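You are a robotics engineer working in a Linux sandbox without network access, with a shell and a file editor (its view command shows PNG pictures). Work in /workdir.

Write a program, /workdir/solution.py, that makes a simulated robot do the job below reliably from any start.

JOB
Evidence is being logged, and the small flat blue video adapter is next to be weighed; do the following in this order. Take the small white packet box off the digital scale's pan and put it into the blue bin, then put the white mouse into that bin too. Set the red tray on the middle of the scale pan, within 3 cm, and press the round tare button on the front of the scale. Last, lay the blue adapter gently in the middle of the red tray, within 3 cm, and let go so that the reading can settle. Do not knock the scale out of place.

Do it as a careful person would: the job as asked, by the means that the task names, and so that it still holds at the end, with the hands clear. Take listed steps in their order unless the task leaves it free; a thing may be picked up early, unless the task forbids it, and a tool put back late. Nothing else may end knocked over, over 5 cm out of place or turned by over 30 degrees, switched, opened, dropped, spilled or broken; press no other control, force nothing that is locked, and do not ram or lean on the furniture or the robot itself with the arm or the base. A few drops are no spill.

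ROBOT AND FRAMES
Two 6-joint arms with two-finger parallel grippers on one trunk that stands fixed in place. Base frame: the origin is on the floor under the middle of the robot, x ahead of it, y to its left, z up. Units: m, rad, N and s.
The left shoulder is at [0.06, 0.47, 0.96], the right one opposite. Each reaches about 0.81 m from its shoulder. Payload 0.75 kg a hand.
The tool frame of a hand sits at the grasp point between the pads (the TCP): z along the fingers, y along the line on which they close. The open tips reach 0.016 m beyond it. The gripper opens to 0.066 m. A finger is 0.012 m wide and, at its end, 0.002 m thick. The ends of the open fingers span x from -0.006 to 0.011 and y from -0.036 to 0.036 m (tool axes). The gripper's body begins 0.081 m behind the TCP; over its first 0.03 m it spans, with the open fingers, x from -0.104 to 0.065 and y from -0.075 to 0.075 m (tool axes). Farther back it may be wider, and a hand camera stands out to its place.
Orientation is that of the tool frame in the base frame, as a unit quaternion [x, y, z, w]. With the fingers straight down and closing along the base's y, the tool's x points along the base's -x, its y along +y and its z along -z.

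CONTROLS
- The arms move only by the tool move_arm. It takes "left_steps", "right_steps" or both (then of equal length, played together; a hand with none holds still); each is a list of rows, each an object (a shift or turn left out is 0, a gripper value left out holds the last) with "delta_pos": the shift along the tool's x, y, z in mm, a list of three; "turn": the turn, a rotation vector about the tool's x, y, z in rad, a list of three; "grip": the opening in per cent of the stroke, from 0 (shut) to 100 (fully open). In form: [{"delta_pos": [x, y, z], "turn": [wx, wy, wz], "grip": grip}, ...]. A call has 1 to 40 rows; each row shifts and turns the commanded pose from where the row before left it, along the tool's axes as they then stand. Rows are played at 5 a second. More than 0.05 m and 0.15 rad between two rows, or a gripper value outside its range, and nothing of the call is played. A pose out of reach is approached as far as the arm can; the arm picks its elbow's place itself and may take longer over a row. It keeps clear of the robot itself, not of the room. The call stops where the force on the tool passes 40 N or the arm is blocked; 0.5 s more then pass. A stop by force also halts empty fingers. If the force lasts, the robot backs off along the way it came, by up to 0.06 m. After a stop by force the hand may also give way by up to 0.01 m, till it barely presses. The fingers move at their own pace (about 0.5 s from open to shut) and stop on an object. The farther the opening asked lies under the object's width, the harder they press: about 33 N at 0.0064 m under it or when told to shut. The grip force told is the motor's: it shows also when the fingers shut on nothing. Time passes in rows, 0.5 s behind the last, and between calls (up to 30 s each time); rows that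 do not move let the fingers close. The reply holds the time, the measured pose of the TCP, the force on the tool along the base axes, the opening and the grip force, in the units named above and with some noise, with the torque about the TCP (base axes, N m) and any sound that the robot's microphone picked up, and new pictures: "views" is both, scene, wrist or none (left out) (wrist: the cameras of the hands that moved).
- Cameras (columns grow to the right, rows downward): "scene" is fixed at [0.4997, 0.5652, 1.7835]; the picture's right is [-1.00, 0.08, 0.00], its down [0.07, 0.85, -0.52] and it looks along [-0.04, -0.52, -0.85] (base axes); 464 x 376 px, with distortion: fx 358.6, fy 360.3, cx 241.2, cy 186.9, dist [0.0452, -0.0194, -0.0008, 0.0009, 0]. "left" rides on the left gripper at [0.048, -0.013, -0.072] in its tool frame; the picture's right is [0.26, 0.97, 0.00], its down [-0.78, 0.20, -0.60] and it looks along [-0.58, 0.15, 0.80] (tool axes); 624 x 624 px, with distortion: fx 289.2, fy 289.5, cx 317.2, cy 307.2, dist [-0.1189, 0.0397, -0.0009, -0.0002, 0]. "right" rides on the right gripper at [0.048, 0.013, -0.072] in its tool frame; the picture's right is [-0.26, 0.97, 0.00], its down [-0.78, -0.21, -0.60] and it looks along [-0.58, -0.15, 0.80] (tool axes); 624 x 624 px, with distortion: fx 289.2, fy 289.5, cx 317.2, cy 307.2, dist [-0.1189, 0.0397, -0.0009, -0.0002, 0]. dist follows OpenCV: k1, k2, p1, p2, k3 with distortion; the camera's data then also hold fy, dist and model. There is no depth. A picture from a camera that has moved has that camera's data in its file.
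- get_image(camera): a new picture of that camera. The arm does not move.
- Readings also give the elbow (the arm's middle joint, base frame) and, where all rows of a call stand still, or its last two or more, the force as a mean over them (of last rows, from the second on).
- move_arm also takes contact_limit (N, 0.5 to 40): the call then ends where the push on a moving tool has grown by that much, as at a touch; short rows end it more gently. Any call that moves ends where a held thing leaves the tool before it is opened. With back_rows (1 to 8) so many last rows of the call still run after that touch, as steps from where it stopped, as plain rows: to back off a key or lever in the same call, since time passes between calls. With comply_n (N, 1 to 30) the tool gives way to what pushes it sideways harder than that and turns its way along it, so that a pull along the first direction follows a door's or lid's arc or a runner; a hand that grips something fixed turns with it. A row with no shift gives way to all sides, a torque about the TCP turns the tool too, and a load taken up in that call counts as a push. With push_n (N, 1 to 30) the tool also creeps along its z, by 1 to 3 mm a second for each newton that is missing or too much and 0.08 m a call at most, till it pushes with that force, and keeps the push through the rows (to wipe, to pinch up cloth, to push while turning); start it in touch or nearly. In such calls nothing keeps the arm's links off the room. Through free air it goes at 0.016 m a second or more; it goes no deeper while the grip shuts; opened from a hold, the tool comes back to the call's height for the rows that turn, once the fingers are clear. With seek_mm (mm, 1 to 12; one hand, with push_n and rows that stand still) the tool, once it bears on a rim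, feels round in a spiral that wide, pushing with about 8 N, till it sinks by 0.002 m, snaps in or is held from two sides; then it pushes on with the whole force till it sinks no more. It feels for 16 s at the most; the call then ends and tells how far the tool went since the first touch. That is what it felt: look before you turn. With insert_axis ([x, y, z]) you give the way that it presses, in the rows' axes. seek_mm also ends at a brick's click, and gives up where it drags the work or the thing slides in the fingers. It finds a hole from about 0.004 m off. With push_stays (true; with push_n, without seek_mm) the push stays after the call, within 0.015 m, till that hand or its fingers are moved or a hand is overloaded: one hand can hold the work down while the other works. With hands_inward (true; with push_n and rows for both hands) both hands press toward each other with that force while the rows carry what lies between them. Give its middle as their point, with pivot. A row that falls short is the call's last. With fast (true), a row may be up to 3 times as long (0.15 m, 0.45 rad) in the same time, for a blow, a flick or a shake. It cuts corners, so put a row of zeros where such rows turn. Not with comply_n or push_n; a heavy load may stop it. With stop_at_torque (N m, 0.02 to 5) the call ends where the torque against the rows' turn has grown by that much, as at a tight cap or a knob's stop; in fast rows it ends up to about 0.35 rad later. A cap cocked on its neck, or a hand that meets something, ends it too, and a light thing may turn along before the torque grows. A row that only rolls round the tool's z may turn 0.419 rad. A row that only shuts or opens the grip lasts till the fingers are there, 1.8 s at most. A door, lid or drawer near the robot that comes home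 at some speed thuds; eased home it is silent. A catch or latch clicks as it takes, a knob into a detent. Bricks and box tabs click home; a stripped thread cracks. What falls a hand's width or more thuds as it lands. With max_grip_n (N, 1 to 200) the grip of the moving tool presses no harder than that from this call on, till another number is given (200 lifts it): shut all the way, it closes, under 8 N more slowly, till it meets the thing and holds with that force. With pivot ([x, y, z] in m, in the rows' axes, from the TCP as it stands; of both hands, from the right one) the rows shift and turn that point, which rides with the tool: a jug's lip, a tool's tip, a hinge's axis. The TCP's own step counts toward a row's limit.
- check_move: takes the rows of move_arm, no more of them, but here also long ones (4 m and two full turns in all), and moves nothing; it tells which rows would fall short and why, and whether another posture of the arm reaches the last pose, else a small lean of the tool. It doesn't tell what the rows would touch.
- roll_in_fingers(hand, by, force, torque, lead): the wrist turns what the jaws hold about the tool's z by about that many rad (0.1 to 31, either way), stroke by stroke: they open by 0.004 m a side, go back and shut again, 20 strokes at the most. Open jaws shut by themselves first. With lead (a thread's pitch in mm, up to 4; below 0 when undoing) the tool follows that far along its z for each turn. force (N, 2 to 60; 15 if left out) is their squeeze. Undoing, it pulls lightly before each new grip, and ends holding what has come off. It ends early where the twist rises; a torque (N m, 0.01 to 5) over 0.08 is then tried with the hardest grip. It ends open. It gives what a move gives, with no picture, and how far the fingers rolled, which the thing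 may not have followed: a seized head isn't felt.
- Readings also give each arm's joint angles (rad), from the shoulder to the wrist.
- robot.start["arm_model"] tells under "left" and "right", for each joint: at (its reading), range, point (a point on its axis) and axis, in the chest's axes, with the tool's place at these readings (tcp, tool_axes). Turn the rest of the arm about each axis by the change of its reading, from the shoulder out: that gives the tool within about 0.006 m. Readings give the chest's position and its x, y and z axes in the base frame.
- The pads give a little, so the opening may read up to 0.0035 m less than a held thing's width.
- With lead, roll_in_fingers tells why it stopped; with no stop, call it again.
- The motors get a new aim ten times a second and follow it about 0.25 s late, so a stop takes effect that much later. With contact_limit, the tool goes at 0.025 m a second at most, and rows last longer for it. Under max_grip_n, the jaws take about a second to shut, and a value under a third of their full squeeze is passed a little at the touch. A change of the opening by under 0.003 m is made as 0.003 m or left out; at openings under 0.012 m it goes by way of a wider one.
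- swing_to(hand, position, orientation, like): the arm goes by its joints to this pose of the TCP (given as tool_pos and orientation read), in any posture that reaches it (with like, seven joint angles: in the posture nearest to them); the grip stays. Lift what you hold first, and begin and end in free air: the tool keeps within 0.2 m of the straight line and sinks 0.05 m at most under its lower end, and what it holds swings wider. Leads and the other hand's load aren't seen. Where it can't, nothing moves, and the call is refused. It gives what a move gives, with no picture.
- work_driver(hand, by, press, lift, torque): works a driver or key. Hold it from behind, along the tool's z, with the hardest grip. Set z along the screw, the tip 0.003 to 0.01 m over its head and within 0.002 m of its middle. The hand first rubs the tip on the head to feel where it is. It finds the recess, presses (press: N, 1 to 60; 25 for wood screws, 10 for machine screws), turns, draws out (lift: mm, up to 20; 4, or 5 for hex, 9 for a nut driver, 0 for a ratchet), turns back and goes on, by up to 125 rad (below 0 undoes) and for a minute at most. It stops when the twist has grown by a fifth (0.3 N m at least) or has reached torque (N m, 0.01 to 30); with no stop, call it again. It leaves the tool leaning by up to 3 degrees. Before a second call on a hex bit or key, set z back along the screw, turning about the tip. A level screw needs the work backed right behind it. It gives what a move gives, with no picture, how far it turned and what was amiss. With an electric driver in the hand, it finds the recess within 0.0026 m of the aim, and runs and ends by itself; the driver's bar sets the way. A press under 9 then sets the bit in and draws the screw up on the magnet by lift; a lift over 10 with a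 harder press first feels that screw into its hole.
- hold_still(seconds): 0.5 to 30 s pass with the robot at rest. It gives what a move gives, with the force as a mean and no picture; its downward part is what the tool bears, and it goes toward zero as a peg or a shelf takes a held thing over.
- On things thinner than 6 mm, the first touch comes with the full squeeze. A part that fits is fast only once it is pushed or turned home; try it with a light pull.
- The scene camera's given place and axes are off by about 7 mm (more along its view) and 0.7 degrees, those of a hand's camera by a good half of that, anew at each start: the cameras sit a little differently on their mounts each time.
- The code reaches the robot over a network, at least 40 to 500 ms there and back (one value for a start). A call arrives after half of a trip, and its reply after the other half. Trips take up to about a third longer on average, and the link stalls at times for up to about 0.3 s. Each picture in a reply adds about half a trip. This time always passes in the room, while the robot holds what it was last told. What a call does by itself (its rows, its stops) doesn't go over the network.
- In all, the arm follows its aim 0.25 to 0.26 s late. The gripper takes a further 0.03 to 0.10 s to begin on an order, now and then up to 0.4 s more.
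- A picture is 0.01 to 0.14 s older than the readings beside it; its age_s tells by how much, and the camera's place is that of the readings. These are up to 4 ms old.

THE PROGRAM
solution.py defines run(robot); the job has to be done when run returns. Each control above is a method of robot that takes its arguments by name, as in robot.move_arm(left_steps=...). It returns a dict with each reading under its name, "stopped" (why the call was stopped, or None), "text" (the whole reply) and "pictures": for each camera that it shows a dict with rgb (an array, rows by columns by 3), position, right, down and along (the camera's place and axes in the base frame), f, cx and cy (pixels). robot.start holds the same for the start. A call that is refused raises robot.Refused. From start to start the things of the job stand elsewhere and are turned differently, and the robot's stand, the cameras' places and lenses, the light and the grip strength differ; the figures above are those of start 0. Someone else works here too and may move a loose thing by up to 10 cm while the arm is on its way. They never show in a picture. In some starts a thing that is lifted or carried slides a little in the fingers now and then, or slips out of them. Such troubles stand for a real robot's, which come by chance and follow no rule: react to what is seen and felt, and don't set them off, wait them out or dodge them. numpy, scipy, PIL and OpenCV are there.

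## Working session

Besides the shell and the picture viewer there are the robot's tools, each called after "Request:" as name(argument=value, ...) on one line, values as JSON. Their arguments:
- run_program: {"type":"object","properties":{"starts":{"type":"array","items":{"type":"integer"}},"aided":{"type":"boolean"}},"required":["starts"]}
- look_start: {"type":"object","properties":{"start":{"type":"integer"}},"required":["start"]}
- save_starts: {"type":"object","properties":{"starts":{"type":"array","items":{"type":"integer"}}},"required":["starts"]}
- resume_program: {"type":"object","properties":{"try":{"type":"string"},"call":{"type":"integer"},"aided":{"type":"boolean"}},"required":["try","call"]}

Start 0 reads:
t: 0.0
left_tool_pos: [0.3057, 0.1794, 1.1378]
left_orientation: [0.0, 1.0, 0.004, -0.004]
left_ft_force: [-0.6, -0.1, 0.6]
left_torque: [0.03, -0.03, -0.03]
left_gripper_width: 0.066
left_grasp_force: 0.0
left_joint angles: [0.869, 0.122, 0.0, 1.155, 0.0, 1.874, 0.867]
left_elbow: [0.1218, 0.397, 1.2511]
right_tool_pos: [0.2758, -0.0894, 1.137]
right_orientation: [-0.001, 1.0, -0.005, -0.004]
right_ft_force: [0.6, 1.5, 0.4]
right_torque: [-0.02, 0.0, 0.02]
right_gripper_width: 0.066
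right_grasp_force: 0.1
right_joint angles: [1.054, 0.374, 0.0, 0.789, 0.002, 1.993, 1.052]
right_elbow: [0.141, -0.3269, 1.2179]
chest position: [0.0001, 0.0001, 0.96]
chest axes: [[1.0, 0.0, 0.0], [0.0, 1.0, 0.0], [0.0, 0.0, 1.0]]
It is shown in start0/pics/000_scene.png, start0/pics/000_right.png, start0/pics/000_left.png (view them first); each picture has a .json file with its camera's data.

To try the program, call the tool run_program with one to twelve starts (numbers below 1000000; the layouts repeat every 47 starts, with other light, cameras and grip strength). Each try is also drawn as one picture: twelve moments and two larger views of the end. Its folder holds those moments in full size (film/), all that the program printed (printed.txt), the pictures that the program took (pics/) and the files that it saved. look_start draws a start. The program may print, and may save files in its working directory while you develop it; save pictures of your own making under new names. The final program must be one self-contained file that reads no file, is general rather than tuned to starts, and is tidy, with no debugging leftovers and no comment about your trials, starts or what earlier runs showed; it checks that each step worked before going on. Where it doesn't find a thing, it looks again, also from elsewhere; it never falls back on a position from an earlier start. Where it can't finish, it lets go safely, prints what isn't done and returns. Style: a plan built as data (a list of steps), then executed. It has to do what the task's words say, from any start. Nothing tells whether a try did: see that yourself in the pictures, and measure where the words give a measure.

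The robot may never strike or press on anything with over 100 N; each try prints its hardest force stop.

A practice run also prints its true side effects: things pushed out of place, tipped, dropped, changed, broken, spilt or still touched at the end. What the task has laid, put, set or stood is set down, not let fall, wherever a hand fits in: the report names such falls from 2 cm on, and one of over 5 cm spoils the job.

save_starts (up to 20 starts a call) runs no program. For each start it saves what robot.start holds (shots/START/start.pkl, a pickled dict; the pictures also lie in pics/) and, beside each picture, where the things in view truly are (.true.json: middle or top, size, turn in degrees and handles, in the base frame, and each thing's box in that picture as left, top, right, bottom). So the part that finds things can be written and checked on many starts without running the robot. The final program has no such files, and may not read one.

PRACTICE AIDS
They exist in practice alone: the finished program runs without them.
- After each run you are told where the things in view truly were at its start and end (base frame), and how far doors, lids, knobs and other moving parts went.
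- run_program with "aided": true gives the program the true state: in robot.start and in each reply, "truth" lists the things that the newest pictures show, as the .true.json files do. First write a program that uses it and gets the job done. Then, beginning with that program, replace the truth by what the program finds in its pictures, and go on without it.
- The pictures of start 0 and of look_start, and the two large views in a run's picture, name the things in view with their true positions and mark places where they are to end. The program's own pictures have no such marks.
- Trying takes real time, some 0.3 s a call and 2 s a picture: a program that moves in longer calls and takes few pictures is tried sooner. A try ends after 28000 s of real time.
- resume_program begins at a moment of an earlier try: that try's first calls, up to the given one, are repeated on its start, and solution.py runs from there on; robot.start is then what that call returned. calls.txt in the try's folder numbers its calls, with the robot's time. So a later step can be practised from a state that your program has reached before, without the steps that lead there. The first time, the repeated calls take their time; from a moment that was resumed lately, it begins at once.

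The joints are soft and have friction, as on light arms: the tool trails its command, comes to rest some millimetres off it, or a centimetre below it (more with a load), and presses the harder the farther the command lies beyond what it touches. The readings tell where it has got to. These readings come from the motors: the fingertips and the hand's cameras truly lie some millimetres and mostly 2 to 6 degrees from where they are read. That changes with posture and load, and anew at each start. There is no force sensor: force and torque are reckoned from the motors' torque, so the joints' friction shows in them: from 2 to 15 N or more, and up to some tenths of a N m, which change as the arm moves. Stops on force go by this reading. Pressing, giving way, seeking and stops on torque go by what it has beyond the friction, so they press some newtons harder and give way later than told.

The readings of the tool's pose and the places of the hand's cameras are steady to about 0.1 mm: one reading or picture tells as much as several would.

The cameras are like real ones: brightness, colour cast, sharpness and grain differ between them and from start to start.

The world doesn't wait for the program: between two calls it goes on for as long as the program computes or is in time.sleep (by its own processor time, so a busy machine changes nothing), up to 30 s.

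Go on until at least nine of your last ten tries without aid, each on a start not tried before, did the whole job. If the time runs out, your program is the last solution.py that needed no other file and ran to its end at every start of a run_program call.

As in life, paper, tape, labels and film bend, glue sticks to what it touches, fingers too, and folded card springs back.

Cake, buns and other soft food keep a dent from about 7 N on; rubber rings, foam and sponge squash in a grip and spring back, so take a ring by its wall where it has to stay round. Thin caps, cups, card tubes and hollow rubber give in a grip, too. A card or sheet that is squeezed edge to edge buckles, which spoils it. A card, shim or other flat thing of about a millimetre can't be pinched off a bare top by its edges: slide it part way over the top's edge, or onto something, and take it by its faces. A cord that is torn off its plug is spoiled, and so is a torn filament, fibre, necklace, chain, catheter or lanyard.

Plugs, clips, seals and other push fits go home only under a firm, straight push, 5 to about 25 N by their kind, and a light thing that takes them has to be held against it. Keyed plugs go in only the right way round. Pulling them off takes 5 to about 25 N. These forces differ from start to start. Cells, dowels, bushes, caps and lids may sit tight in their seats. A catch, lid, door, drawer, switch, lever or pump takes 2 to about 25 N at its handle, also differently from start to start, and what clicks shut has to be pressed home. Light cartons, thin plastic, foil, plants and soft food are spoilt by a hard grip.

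```bash
cd /workdir; ls -laR . | head -50; nproc; free -g; python3 -c "import cv2, numpy, scipy; print(cv2.__version__, numpy.__version__, scipy.__version__)"; for f in start0/pics/*.json; do echo $f; cat $f; echo; done
```

```text
.:
total 16
drwxr-xr-x  4 agent agent 4096 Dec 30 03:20 .
drwxr-xr-x 22 root  root  4096 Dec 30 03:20 ..
drwxr-xr-x  2 agent agent 4096 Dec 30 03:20 pics
drwxr-xr-x  3 agent agent 4096 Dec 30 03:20 start0

./pics:
total 8
drwxr-xr-x 2 agent agent 4096 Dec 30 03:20 .
drwxr-xr-x 4 agent agent 4096 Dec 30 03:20 ..

./start0:
total 12
drwxr-xr-x 3 agent agent 4096 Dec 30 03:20 .
drwxr-xr-x 4 agent agent 4096 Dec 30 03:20 ..
drwxr-xr-x 2 agent agent 4096 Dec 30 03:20 pics

./start0/pics:
total 1288
drwxr-xr-x 2 agent agent   4096 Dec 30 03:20 .
drwxr-xr-x 3 agent agent   4096 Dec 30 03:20 ..
-rw-r--r-- 1 agent agent    277 Jan  1  1970 000_left.json
-rw-r--r-- 1 agent agent 570711 Jan  1  1970 000_left.png
-rw-r--r-- 1 agent agent    279 Jan  1  1970 000_right.json
-rw-r--r-- 1 agent agent 445617 Jan  1  1970 000_right.png
-rw-r--r-- 1 agent agent    277 Jan  1  1970 000_scene.json
-rw-r--r-- 1 agent agent 277634 Jan  1  1970 000_scene.png
2
               total        used        free      shared  buff/cache   available
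Mem:               3           0           3           0           0           3
Swap:              0           0           0
4.12.0 2.3.5 1.16.1
start0/pics/000_left.json
{"position": [0.2574, 0.1663, 1.2109], "right": [-0.2558, 0.9667, 0.0093], "down": [0.7799, 0.2007, 0.5929], "along": [0.5712, 0.1588, -0.8052], "f": 289.2, "cx": 317.2, "cy": 307.2, "fy": 289.5, "dist": [-0.1189, 0.0397, -0.0009, -0.0002, 0], "model": "radial", "age_s": 0.13}
start0/pics/000_right.json
{"position": [0.228, -0.0763, 1.2104], "right": [0.2536, 0.9672, -0.012], "down": [0.7808, -0.1975, 0.5928], "along": [0.5709, -0.1596, -0.8053], "f": 289.2, "cx": 317.2, "cy": 307.2, "fy": 289.5, "dist": [-0.1189, 0.0397, -0.0009, -0.0002, 0], "model": "radial", "age_s": 0.113}
start0/pics/000_scene.json
{"position": [0.4997, 0.5652, 1.7835], "right": [-0.9966, 0.0827, 0.0], "down": [0.0705, 0.8503, -0.5216], "along": [-0.0431, -0.5198, -0.8532], "f": 358.6, "cx": 241.2, "cy": 186.9, "fy": 360.3, "dist": [0.0452, -0.0194, -0.0008, 0.0009, 0], "model": "radial", "age_s": 0.125}
```

View /workdir/start0/pics/000_scene.png

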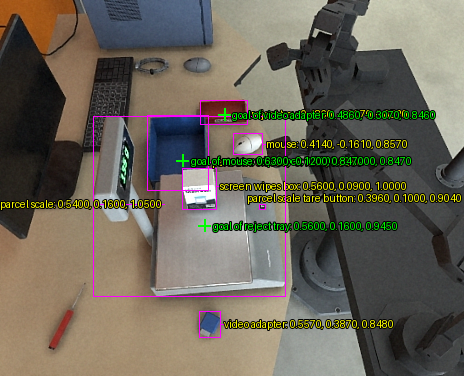

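View /workdir/start0/pics/000_right.png

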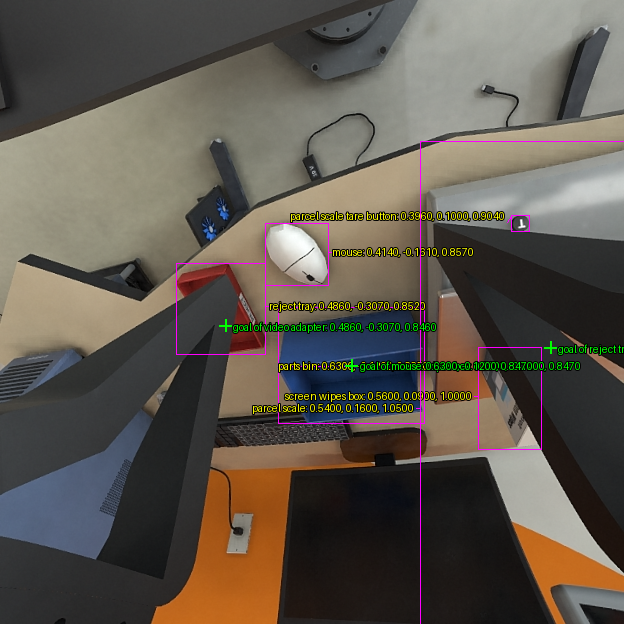

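View /workdir/start0/pics/000_left.png

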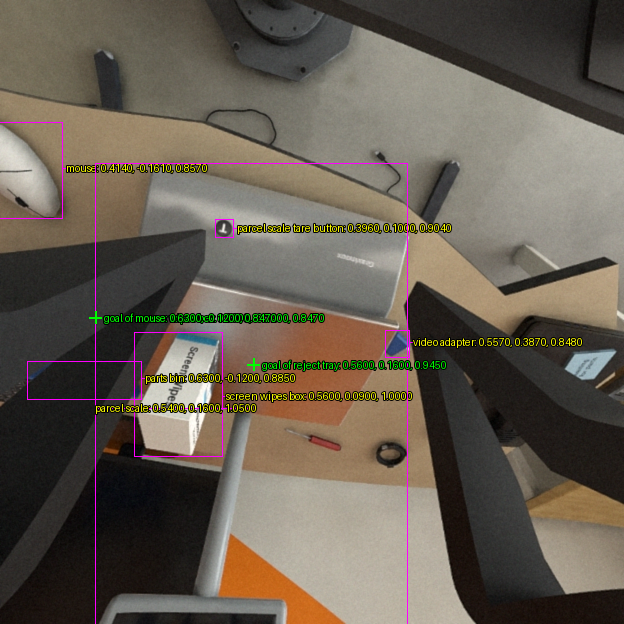

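Request:
save_starts(starts=[0,1,2,3,4,5,6,7,8,9,10,11,12,13,14,15,16,17,18,19])

```text
shots/0: start.pkl, pics/000_scene.true.json, pics/000_right.true.json, pics/000_left.true.json
shots/1: start.pkl, pics/000_scene.true.json, pics/000_right.true.json, pics/000_left.true.json
shots/2: start.pkl, pics/000_scene.true.json, pics/000_right.true.json, pics/000_left.true.json
shots/3: start.pkl, pics/000_scene.true.json, pics/000_right.true.json, pics/000_left.true.json
shots/4: start.pkl, pics/000_scene.true.json, pics/000_right.true.json, pics/000_left.true.json
shots/5: start.pkl, pics/000_scene.true.json, pics/000_right.true.json, pics/000_left.true.json
shots/6: start.pkl, pics/000_scene.true.json, pics/000_right.true.json, pics/000_left.true.json
shots/7: start.pkl, pics/000_scene.true.json, pics/000_right.true.json, pics/000_left.true.json
shots/8: start.pkl, pics/000_scene.true.json, pics/000_right.true.json, pics/000_left.true.json
shots/9: start.pkl, pics/000_scene.true.json, pics/000_right.true.json, pics/000_left.true.json
shots/10: start.pkl, pics/000_scene.true.json, pics/000_right.true.json, pics/000_left.true.json
shots/11: start.pkl, pics/000_scene.true.json, pics/000_right.true.json, pics/000_left.true.json
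shots/12: start.pkl, pics/000_scene.true.json, pics/000_right.true.json, pics/000_left.true.json
shots/13: start.pkl, pics/000_scene.true.json, pics/000_right.true.json, pics/000_left.true.json
shots/14: start.pkl, pics/000_scene.true.json, pics/000_right.true.json, pics/000_left.true.json
shots/15: start.pkl, pics/000_scene.true.json, pics/000_right.true.json, pics/000_left.true.json
shots/16: start.pkl, pics/000_scene.true.json, pics/000_right.true.json, pics/000_left.true.json
shots/17: start.pkl, pics/000_scene.true.json, pics/000_right.true.json, pics/000_left.true.json
shots/18: start.pkl, pics/000_scene.true.json, pics/000_right.true.json, pics/000_left.true.json
shots/19: start.pkl, pics/000_scene.true.json, pics/000_right.true.json, pics/000_left.true.json
```

```bash
cd /workdir; ls -R shots/0; cat shots/0/pics/000_scene.true.json; echo; python3 -c "
import pickle
s=pickle.load(open('shots/0/start.pkl','rb'))
for k,v in s.items():
    if k=='pictures':
        for c,p in v.items(): print(c,{a:(b if a!='rgb' else b.shape) for a,b in p.items()})
    else: print(k,v)
"
```

```text
shots/0:
pics
start.pkl

shots/0/pics:
000_left.json
000_left.png
000_left.true.json
000_right.json
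000_right.png
000_right.true.json
000_scene.json
000_scene.png
000_scene.true.json
{"time_s": 0.0, "things": [{"name": "screen wipes box", "centre": [0.56, 0.09, 1.0], "size": [0.075, 0.05, 0.11], "yaw": 180.0, "tilt": 0, "foot_top_z": [0.945, 1.055], "box": [182, 168, 216, 209]}, {"name": "parts bin", "centre": [0.63, -0.12, 0.885], "size": [0.17, 0.21, 0.09], "yaw": -180.0, "tilt": 0, "foot_top_z": [0.84, 0.93], "box": [147, 115, 208, 190]}, {"name": "mouse", "centre": [0.414, -0.161, 0.857], "size": [0.062, 0.108, 0.035], "yaw": -63.0, "tilt": 0, "foot_top_z": [0.84, 0.875], "box": [233, 133, 262, 154]}, {"name": "reject tray", "centre": [0.486, -0.307, 0.852], "size": [0.16, 0.08, 0.025], "yaw": -180.0, "tilt": 0, "foot_top_z": [0.84, 0.865], "box": [200, 100, 247, 124]}, {"name": "parcel scale pan", "top": [0.56, 0.16, 0.945], "size": [0.296, 0.22], "yaw": -90.0}, {"name": "parcel scale tare button", "centre": [0.396, 0.1, 0.904], "handles": [[0.396, 0.1, 0.906]], "moves": "slides", "axis": [0.51, 0.0, -0.86], "now": -0.0, "shut_open": [0.0, 0.002], "box": [259, 204, 265, 209]}, {"name": "video adapter", "centre": [0.557, 0.387, 0.848], "size": [0.04, 0.052, 0.016], "yaw": 149.0, "tilt": 0, "foot_top_z": [0.84, 0.856], "box": [199, 311, 220, 337]}, {"name": "parcel scale", "centre": [0.54, 0.16, 1.05], "size": [0.32, 0.36, 0.42], "yaw": -90.0, "tilt": 0, "foot_top_z": [0.84, 1.26], "box": [93, 116, 285, 296]}]}
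stopped None
text t: 0.0
left_tool_pos: [0.3057, 0.1794, 1.1378]
left_orientation: [0.0, 1.0, 0.004, -0.004]
left_ft_force: [-0.6, -0.1, 0.6]
left_torque: [0.03, -0.03, -0.03]
left_gripper_width: 0.066
left_grasp_force: 0.0
left_joint angles: [0.869, 0.122, 0.0, 1.155, 0.0, 1.874, 0.867]
left_elbow: [0.1218, 0.397, 1.2511]
right_tool_pos: [0.2758, -0.0894, 1.137]
right_orientation: [-0.001, 1.0, -0.005, -0.004]
right_ft_force: [0.6, 1.5, 0.4]
right_torque: [-0.02, 0.0, 0.02]
right_gripper_width: 0.066
right_grasp_force: 0.1
right_joint angles: [1.054, 0.374, 0.0, 0.789, 0.002, 1.993, 1.052]
right_elbow: [0.141, -0.3269, 1.2179]
chest position: [0.0001, 0.0001, 0.96]
chest axes: [[1.0, 0.0, 0.0], [0.0, 1.0, 0.0], [0.0, 0.0, 1.0]]
t 0.0
left_tool_pos [0.3057, 0.1794, 1.1378]
left_orientation [0.0, 1.0, 0.004, -0.004]
left_ft_force [-0.6, -0.1, 0.6]
left_torque [0.03, -0.03, -0.03]
left_gripper_width 0.066
left_grasp_force 0.0
left_joint angles [0.869, 0.122, 0.0, 1.155, 0.0, 1.874, 0.867]
left_elbow [0.1218, 0.397, 1.2511]
right_tool_pos [0.2758, -0.0894, 1.137]
right_orientation [-0.001, 1.0, -0.005, -0.004]
right_ft_force [0.6, 1.5, 0.4]
right_torque [-0.02, 0.0, 0.02]
right_gripper_width 0.066
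right_grasp_force 0.1
right_joint angles [1.054, 0.374, 0.0, 0.789, 0.002, 1.993, 1.052]
right_elbow [0.141, -0.3269, 1.2179]
chest position [0.0001, 0.0001, 0.96]
chest axes [[1.0, 0.0, 0.0], [0.0, 1.0, 0.0], [0.0, 0.0, 1.0]]
scene {'position': array([0.4997, 0.5652, 1.7835]), 'right': array([-0.9966,  0.0827,  0.    ]), 'down': array([ 0.0705,  0.8503, -0.5216]), 'along': array([-0.0431, -0.5198, -0.8532]), 'f': 358.6, 'cx': 241.2, 'cy': 186.9, 'fy': 360.3, 'dist': array([ 0.0452, -0.0194, -0.0008,  0.0009,  0.    ]), 'model': 'radial', 'age_s': 0.125, 'rgb': (376, 464, 3)}
right {'position': array([ 0.228 , -0.0763,  1.2104]), 'right': array([ 0.2536,  0.9672, -0.012 ]), 'down': array([ 0.7808, -0.1975,  0.5928]), 'along': array([ 0.5709, -0.1596, -0.8053]), 'f': 289.2, 'cx': 317.2, 'cy': 307.2, 'fy': 289.5, 'dist': array([-0.1189,  0.0397, -0.0009, -0.0002,  0.    ]), 'model': 'radial', 'age_s': 0.113, 'rgb': (624, 624, 3)}
left {'position': array([0.2574, 0.1663, 1.2109]), 'right': array([-0.2558,  0.9667,  0.0093]), 'down': array([0.7799, 0.2007, 0.5929]), 'along': array([ 0.5712,  0.1588, -0.8052]), 'f': 289.2, 'cx': 317.2, 'cy': 307.2, 'fy': 289.5, 'dist': array([-0.1189,  0.0397, -0.0009, -0.0002,  0.    ]), 'model': 'radial', 'age_s': 0.13, 'rgb': (624, 624, 3)}
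arm_model {'left': {'at': [0.86865, 0.1213, 0.0, 1.15523, 0.0007, 1.87536, 0.86743], 'range': [[-3.05433, 3.05433], [-1.81514, 1.22173], [0.0, 0.0], [0.03491, 3.10669], [-3.05433, 3.05433], [-1.8326, 2.19911], [-3.05433, 3.05433]], 'point': [[0.06, 0.47, -0.048], [0.06, 0.47, 0.0], [0.06, 0.47, 0.0], [0.1216, 0.3972, 0.2906], [0.2453, 0.251, 0.3486], [0.3071, 0.178, 0.3776], [0.3063, 0.1788, 0.2729]], 'axis': [[0.0, 0.0, -1.0], [0.7634, 0.6459, 0.0], [0.0, 0.0, 0.0], [0.7634, 0.6459, 0.0], [-0.6182, 0.7306, -0.2901], [0.7635, 0.6458, -0.0007], [0.0071, -0.0074, 0.9999]], 'slides': [False, False, False, False, False, False, False], 'tcp': [0.3057, 0.1795, 0.1779], 'tool_axes': [[-1.0, 0.0006, 0.0063], [0.0006, 1.0, 0.0074], [-0.0063, 0.0074, -1.0]]}, 'right': {'at': [1.05418, 0.37333, 0.0, 0.78889, 0.00192, 1.99247, 1.05226], 'range': [[-3.05433, 3.05433], [-1.81514, 1.22173], [0.0, 0.0], [0.03491, 3.10669], [-3.05433, 3.05433], [-1.8326, 2.19911], [-3.05433, 3.05433]], 'point': [[0.06, -0.47, -0.0481], [0.06, -0.47, 0.0], [0.06, -0.47, 0.0], [0.1414, -0.3266, 0.2576], [0.2321, -0.167, 0.3371], [0.2774, -0.0872, 0.3768], [0.2766, -0.0883, 0.2721]], 'axis': [[0.0, 0.0, 1.0], [-0.8695, 0.4939, 0.0], [0.0, 0.0, 0.0], [-0.8695, 0.4939, 0.0], [0.4532, 0.798, 0.3973], [-0.8699, 0.4932, 0.0018], [-0.008, -0.0105, -0.9999]], 'slides': [False, False, False, False, False, False, False], 'tcp': [0.2759, -0.0893, 0.1771], 'tool_axes': [[-1.0, -0.0019, 0.0072], [-0.002, 0.9999, -0.0105], [-0.0072, -0.0105, -0.9999]]}}
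```

Request:
save_starts(starts=[20,21,22,23,24,25,26,27,28,29,30,31,32,33,34,35,36,37,38,39])

```text
shots/20: start.pkl, pics/000_scene.true.json, pics/000_right.true.json, pics/000_left.true.json
shots/21: start.pkl, pics/000_scene.true.json, pics/000_right.true.json, pics/000_left.true.json
shots/22: start.pkl, pics/000_scene.true.json, pics/000_right.true.json, pics/000_left.true.json
shots/23: start.pkl, pics/000_scene.true.json, pics/000_right.true.json, pics/000_left.true.json
shots/24: start.pkl, pics/000_scene.true.json, pics/000_right.true.json, pics/000_left.true.json
shots/25: start.pkl, pics/000_scene.true.json, pics/000_right.true.json, pics/000_left.true.json
shots/26: start.pkl, pics/000_scene.true.json, pics/000_right.true.json, pics/000_left.true.json
shots/27: start.pkl, pics/000_scene.true.json, pics/000_right.true.json, pics/000_left.true.json
shots/28: start.pkl, pics/000_scene.true.json, pics/000_right.true.json, pics/000_left.true.json
shots/29: start.pkl, pics/000_scene.true.json, pics/000_right.true.json, pics/000_left.true.json
shots/30: start.pkl, pics/000_scene.true.json, pics/000_right.true.json, pics/000_left.true.json
shots/31: start.pkl, pics/000_scene.true.json, pics/000_right.true.json, pics/000_left.true.json
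shots/32: start.pkl, pics/000_scene.true.json, pics/000_right.true.json, pics/000_left.true.json
shots/33: start.pkl, pics/000_scene.true.json, pics/000_right.true.json, pics/000_left.true.json
shots/34: start.pkl, pics/000_scene.true.json, pics/000_right.true.json, pics/000_left.true.json
shots/35: start.pkl, pics/000_scene.true.json, pics/000_right.true.json, pics/000_left.true.json
shots/36: start.pkl, pics/000_scene.true.json, pics/000_right.true.json, pics/000_left.true.json
shots/37: start.pkl, pics/000_scene.true.json, pics/000_right.true.json, pics/000_left.true.json
shots/38: start.pkl, pics/000_scene.true.json, pics/000_right.true.json, pics/000_left.true.json
shots/39: start.pkl, pics/000_scene.true.json, pics/000_right.true.json, pics/000_left.true.json
```

Request:
save_starts(starts=[40,41,42,43,44,45,46,47,48,49,50,51,52,53,54,55,56,57,58,59])

```text
shots/40: start.pkl, pics/000_scene.true.json, pics/000_right.true.json, pics/000_left.true.json
shots/41: start.pkl, pics/000_scene.true.json, pics/000_right.true.json, pics/000_left.true.json
shots/42: start.pkl, pics/000_scene.true.json, pics/000_right.true.json, pics/000_left.true.json
shots/43: start.pkl, pics/000_scene.true.json, pics/000_right.true.json, pics/000_left.true.json
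shots/44: start.pkl, pics/000_scene.true.json, pics/000_right.true.json, pics/000_left.true.json
shots/45: start.pkl, pics/000_scene.true.json, pics/000_right.true.json, pics/000_left.true.json
shots/46: start.pkl, pics/000_scene.true.json, pics/000_right.true.json, pics/000_left.true.json
shots/47: start.pkl, pics/000_scene.true.json, pics/000_right.true.json, pics/000_left.true.json
shots/48: start.pkl, pics/000_scene.true.json, pics/000_right.true.json, pics/000_left.true.json
shots/49: start.pkl, pics/000_scene.true.json, pics/000_right.true.json, pics/000_left.true.json
shots/50: start.pkl, pics/000_scene.true.json, pics/000_right.true.json, pics/000_left.true.json
shots/51: start.pkl, pics/000_scene.true.json, pics/000_right.true.json, pics/000_left.true.json
shots/52: start.pkl, pics/000_scene.true.json, pics/000_right.true.json, pics/000_left.true.json
shots/53: start.pkl, pics/000_scene.true.json, pics/000_right.true.json, pics/000_left.true.json
shots/54: start.pkl, pics/000_scene.true.json, pics/000_right.true.json, pics/000_left.true.json
shots/55: start.pkl, pics/000_scene.true.json, pics/000_right.true.json, pics/000_left.true.json
shots/56: start.pkl, pics/000_scene.true.json, pics/000_right.true.json, pics/000_left.true.json
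shots/57: start.pkl, pics/000_scene.true.json, pics/000_right.true.json, pics/000_left.true.json
shots/58: start.pkl, pics/000_scene.true.json, pics/000_right.true.json, pics/000_left.true.json
shots/59: start.pkl, pics/000_scene.true.json, pics/000_right.true.json, pics/000_left.true.json
```

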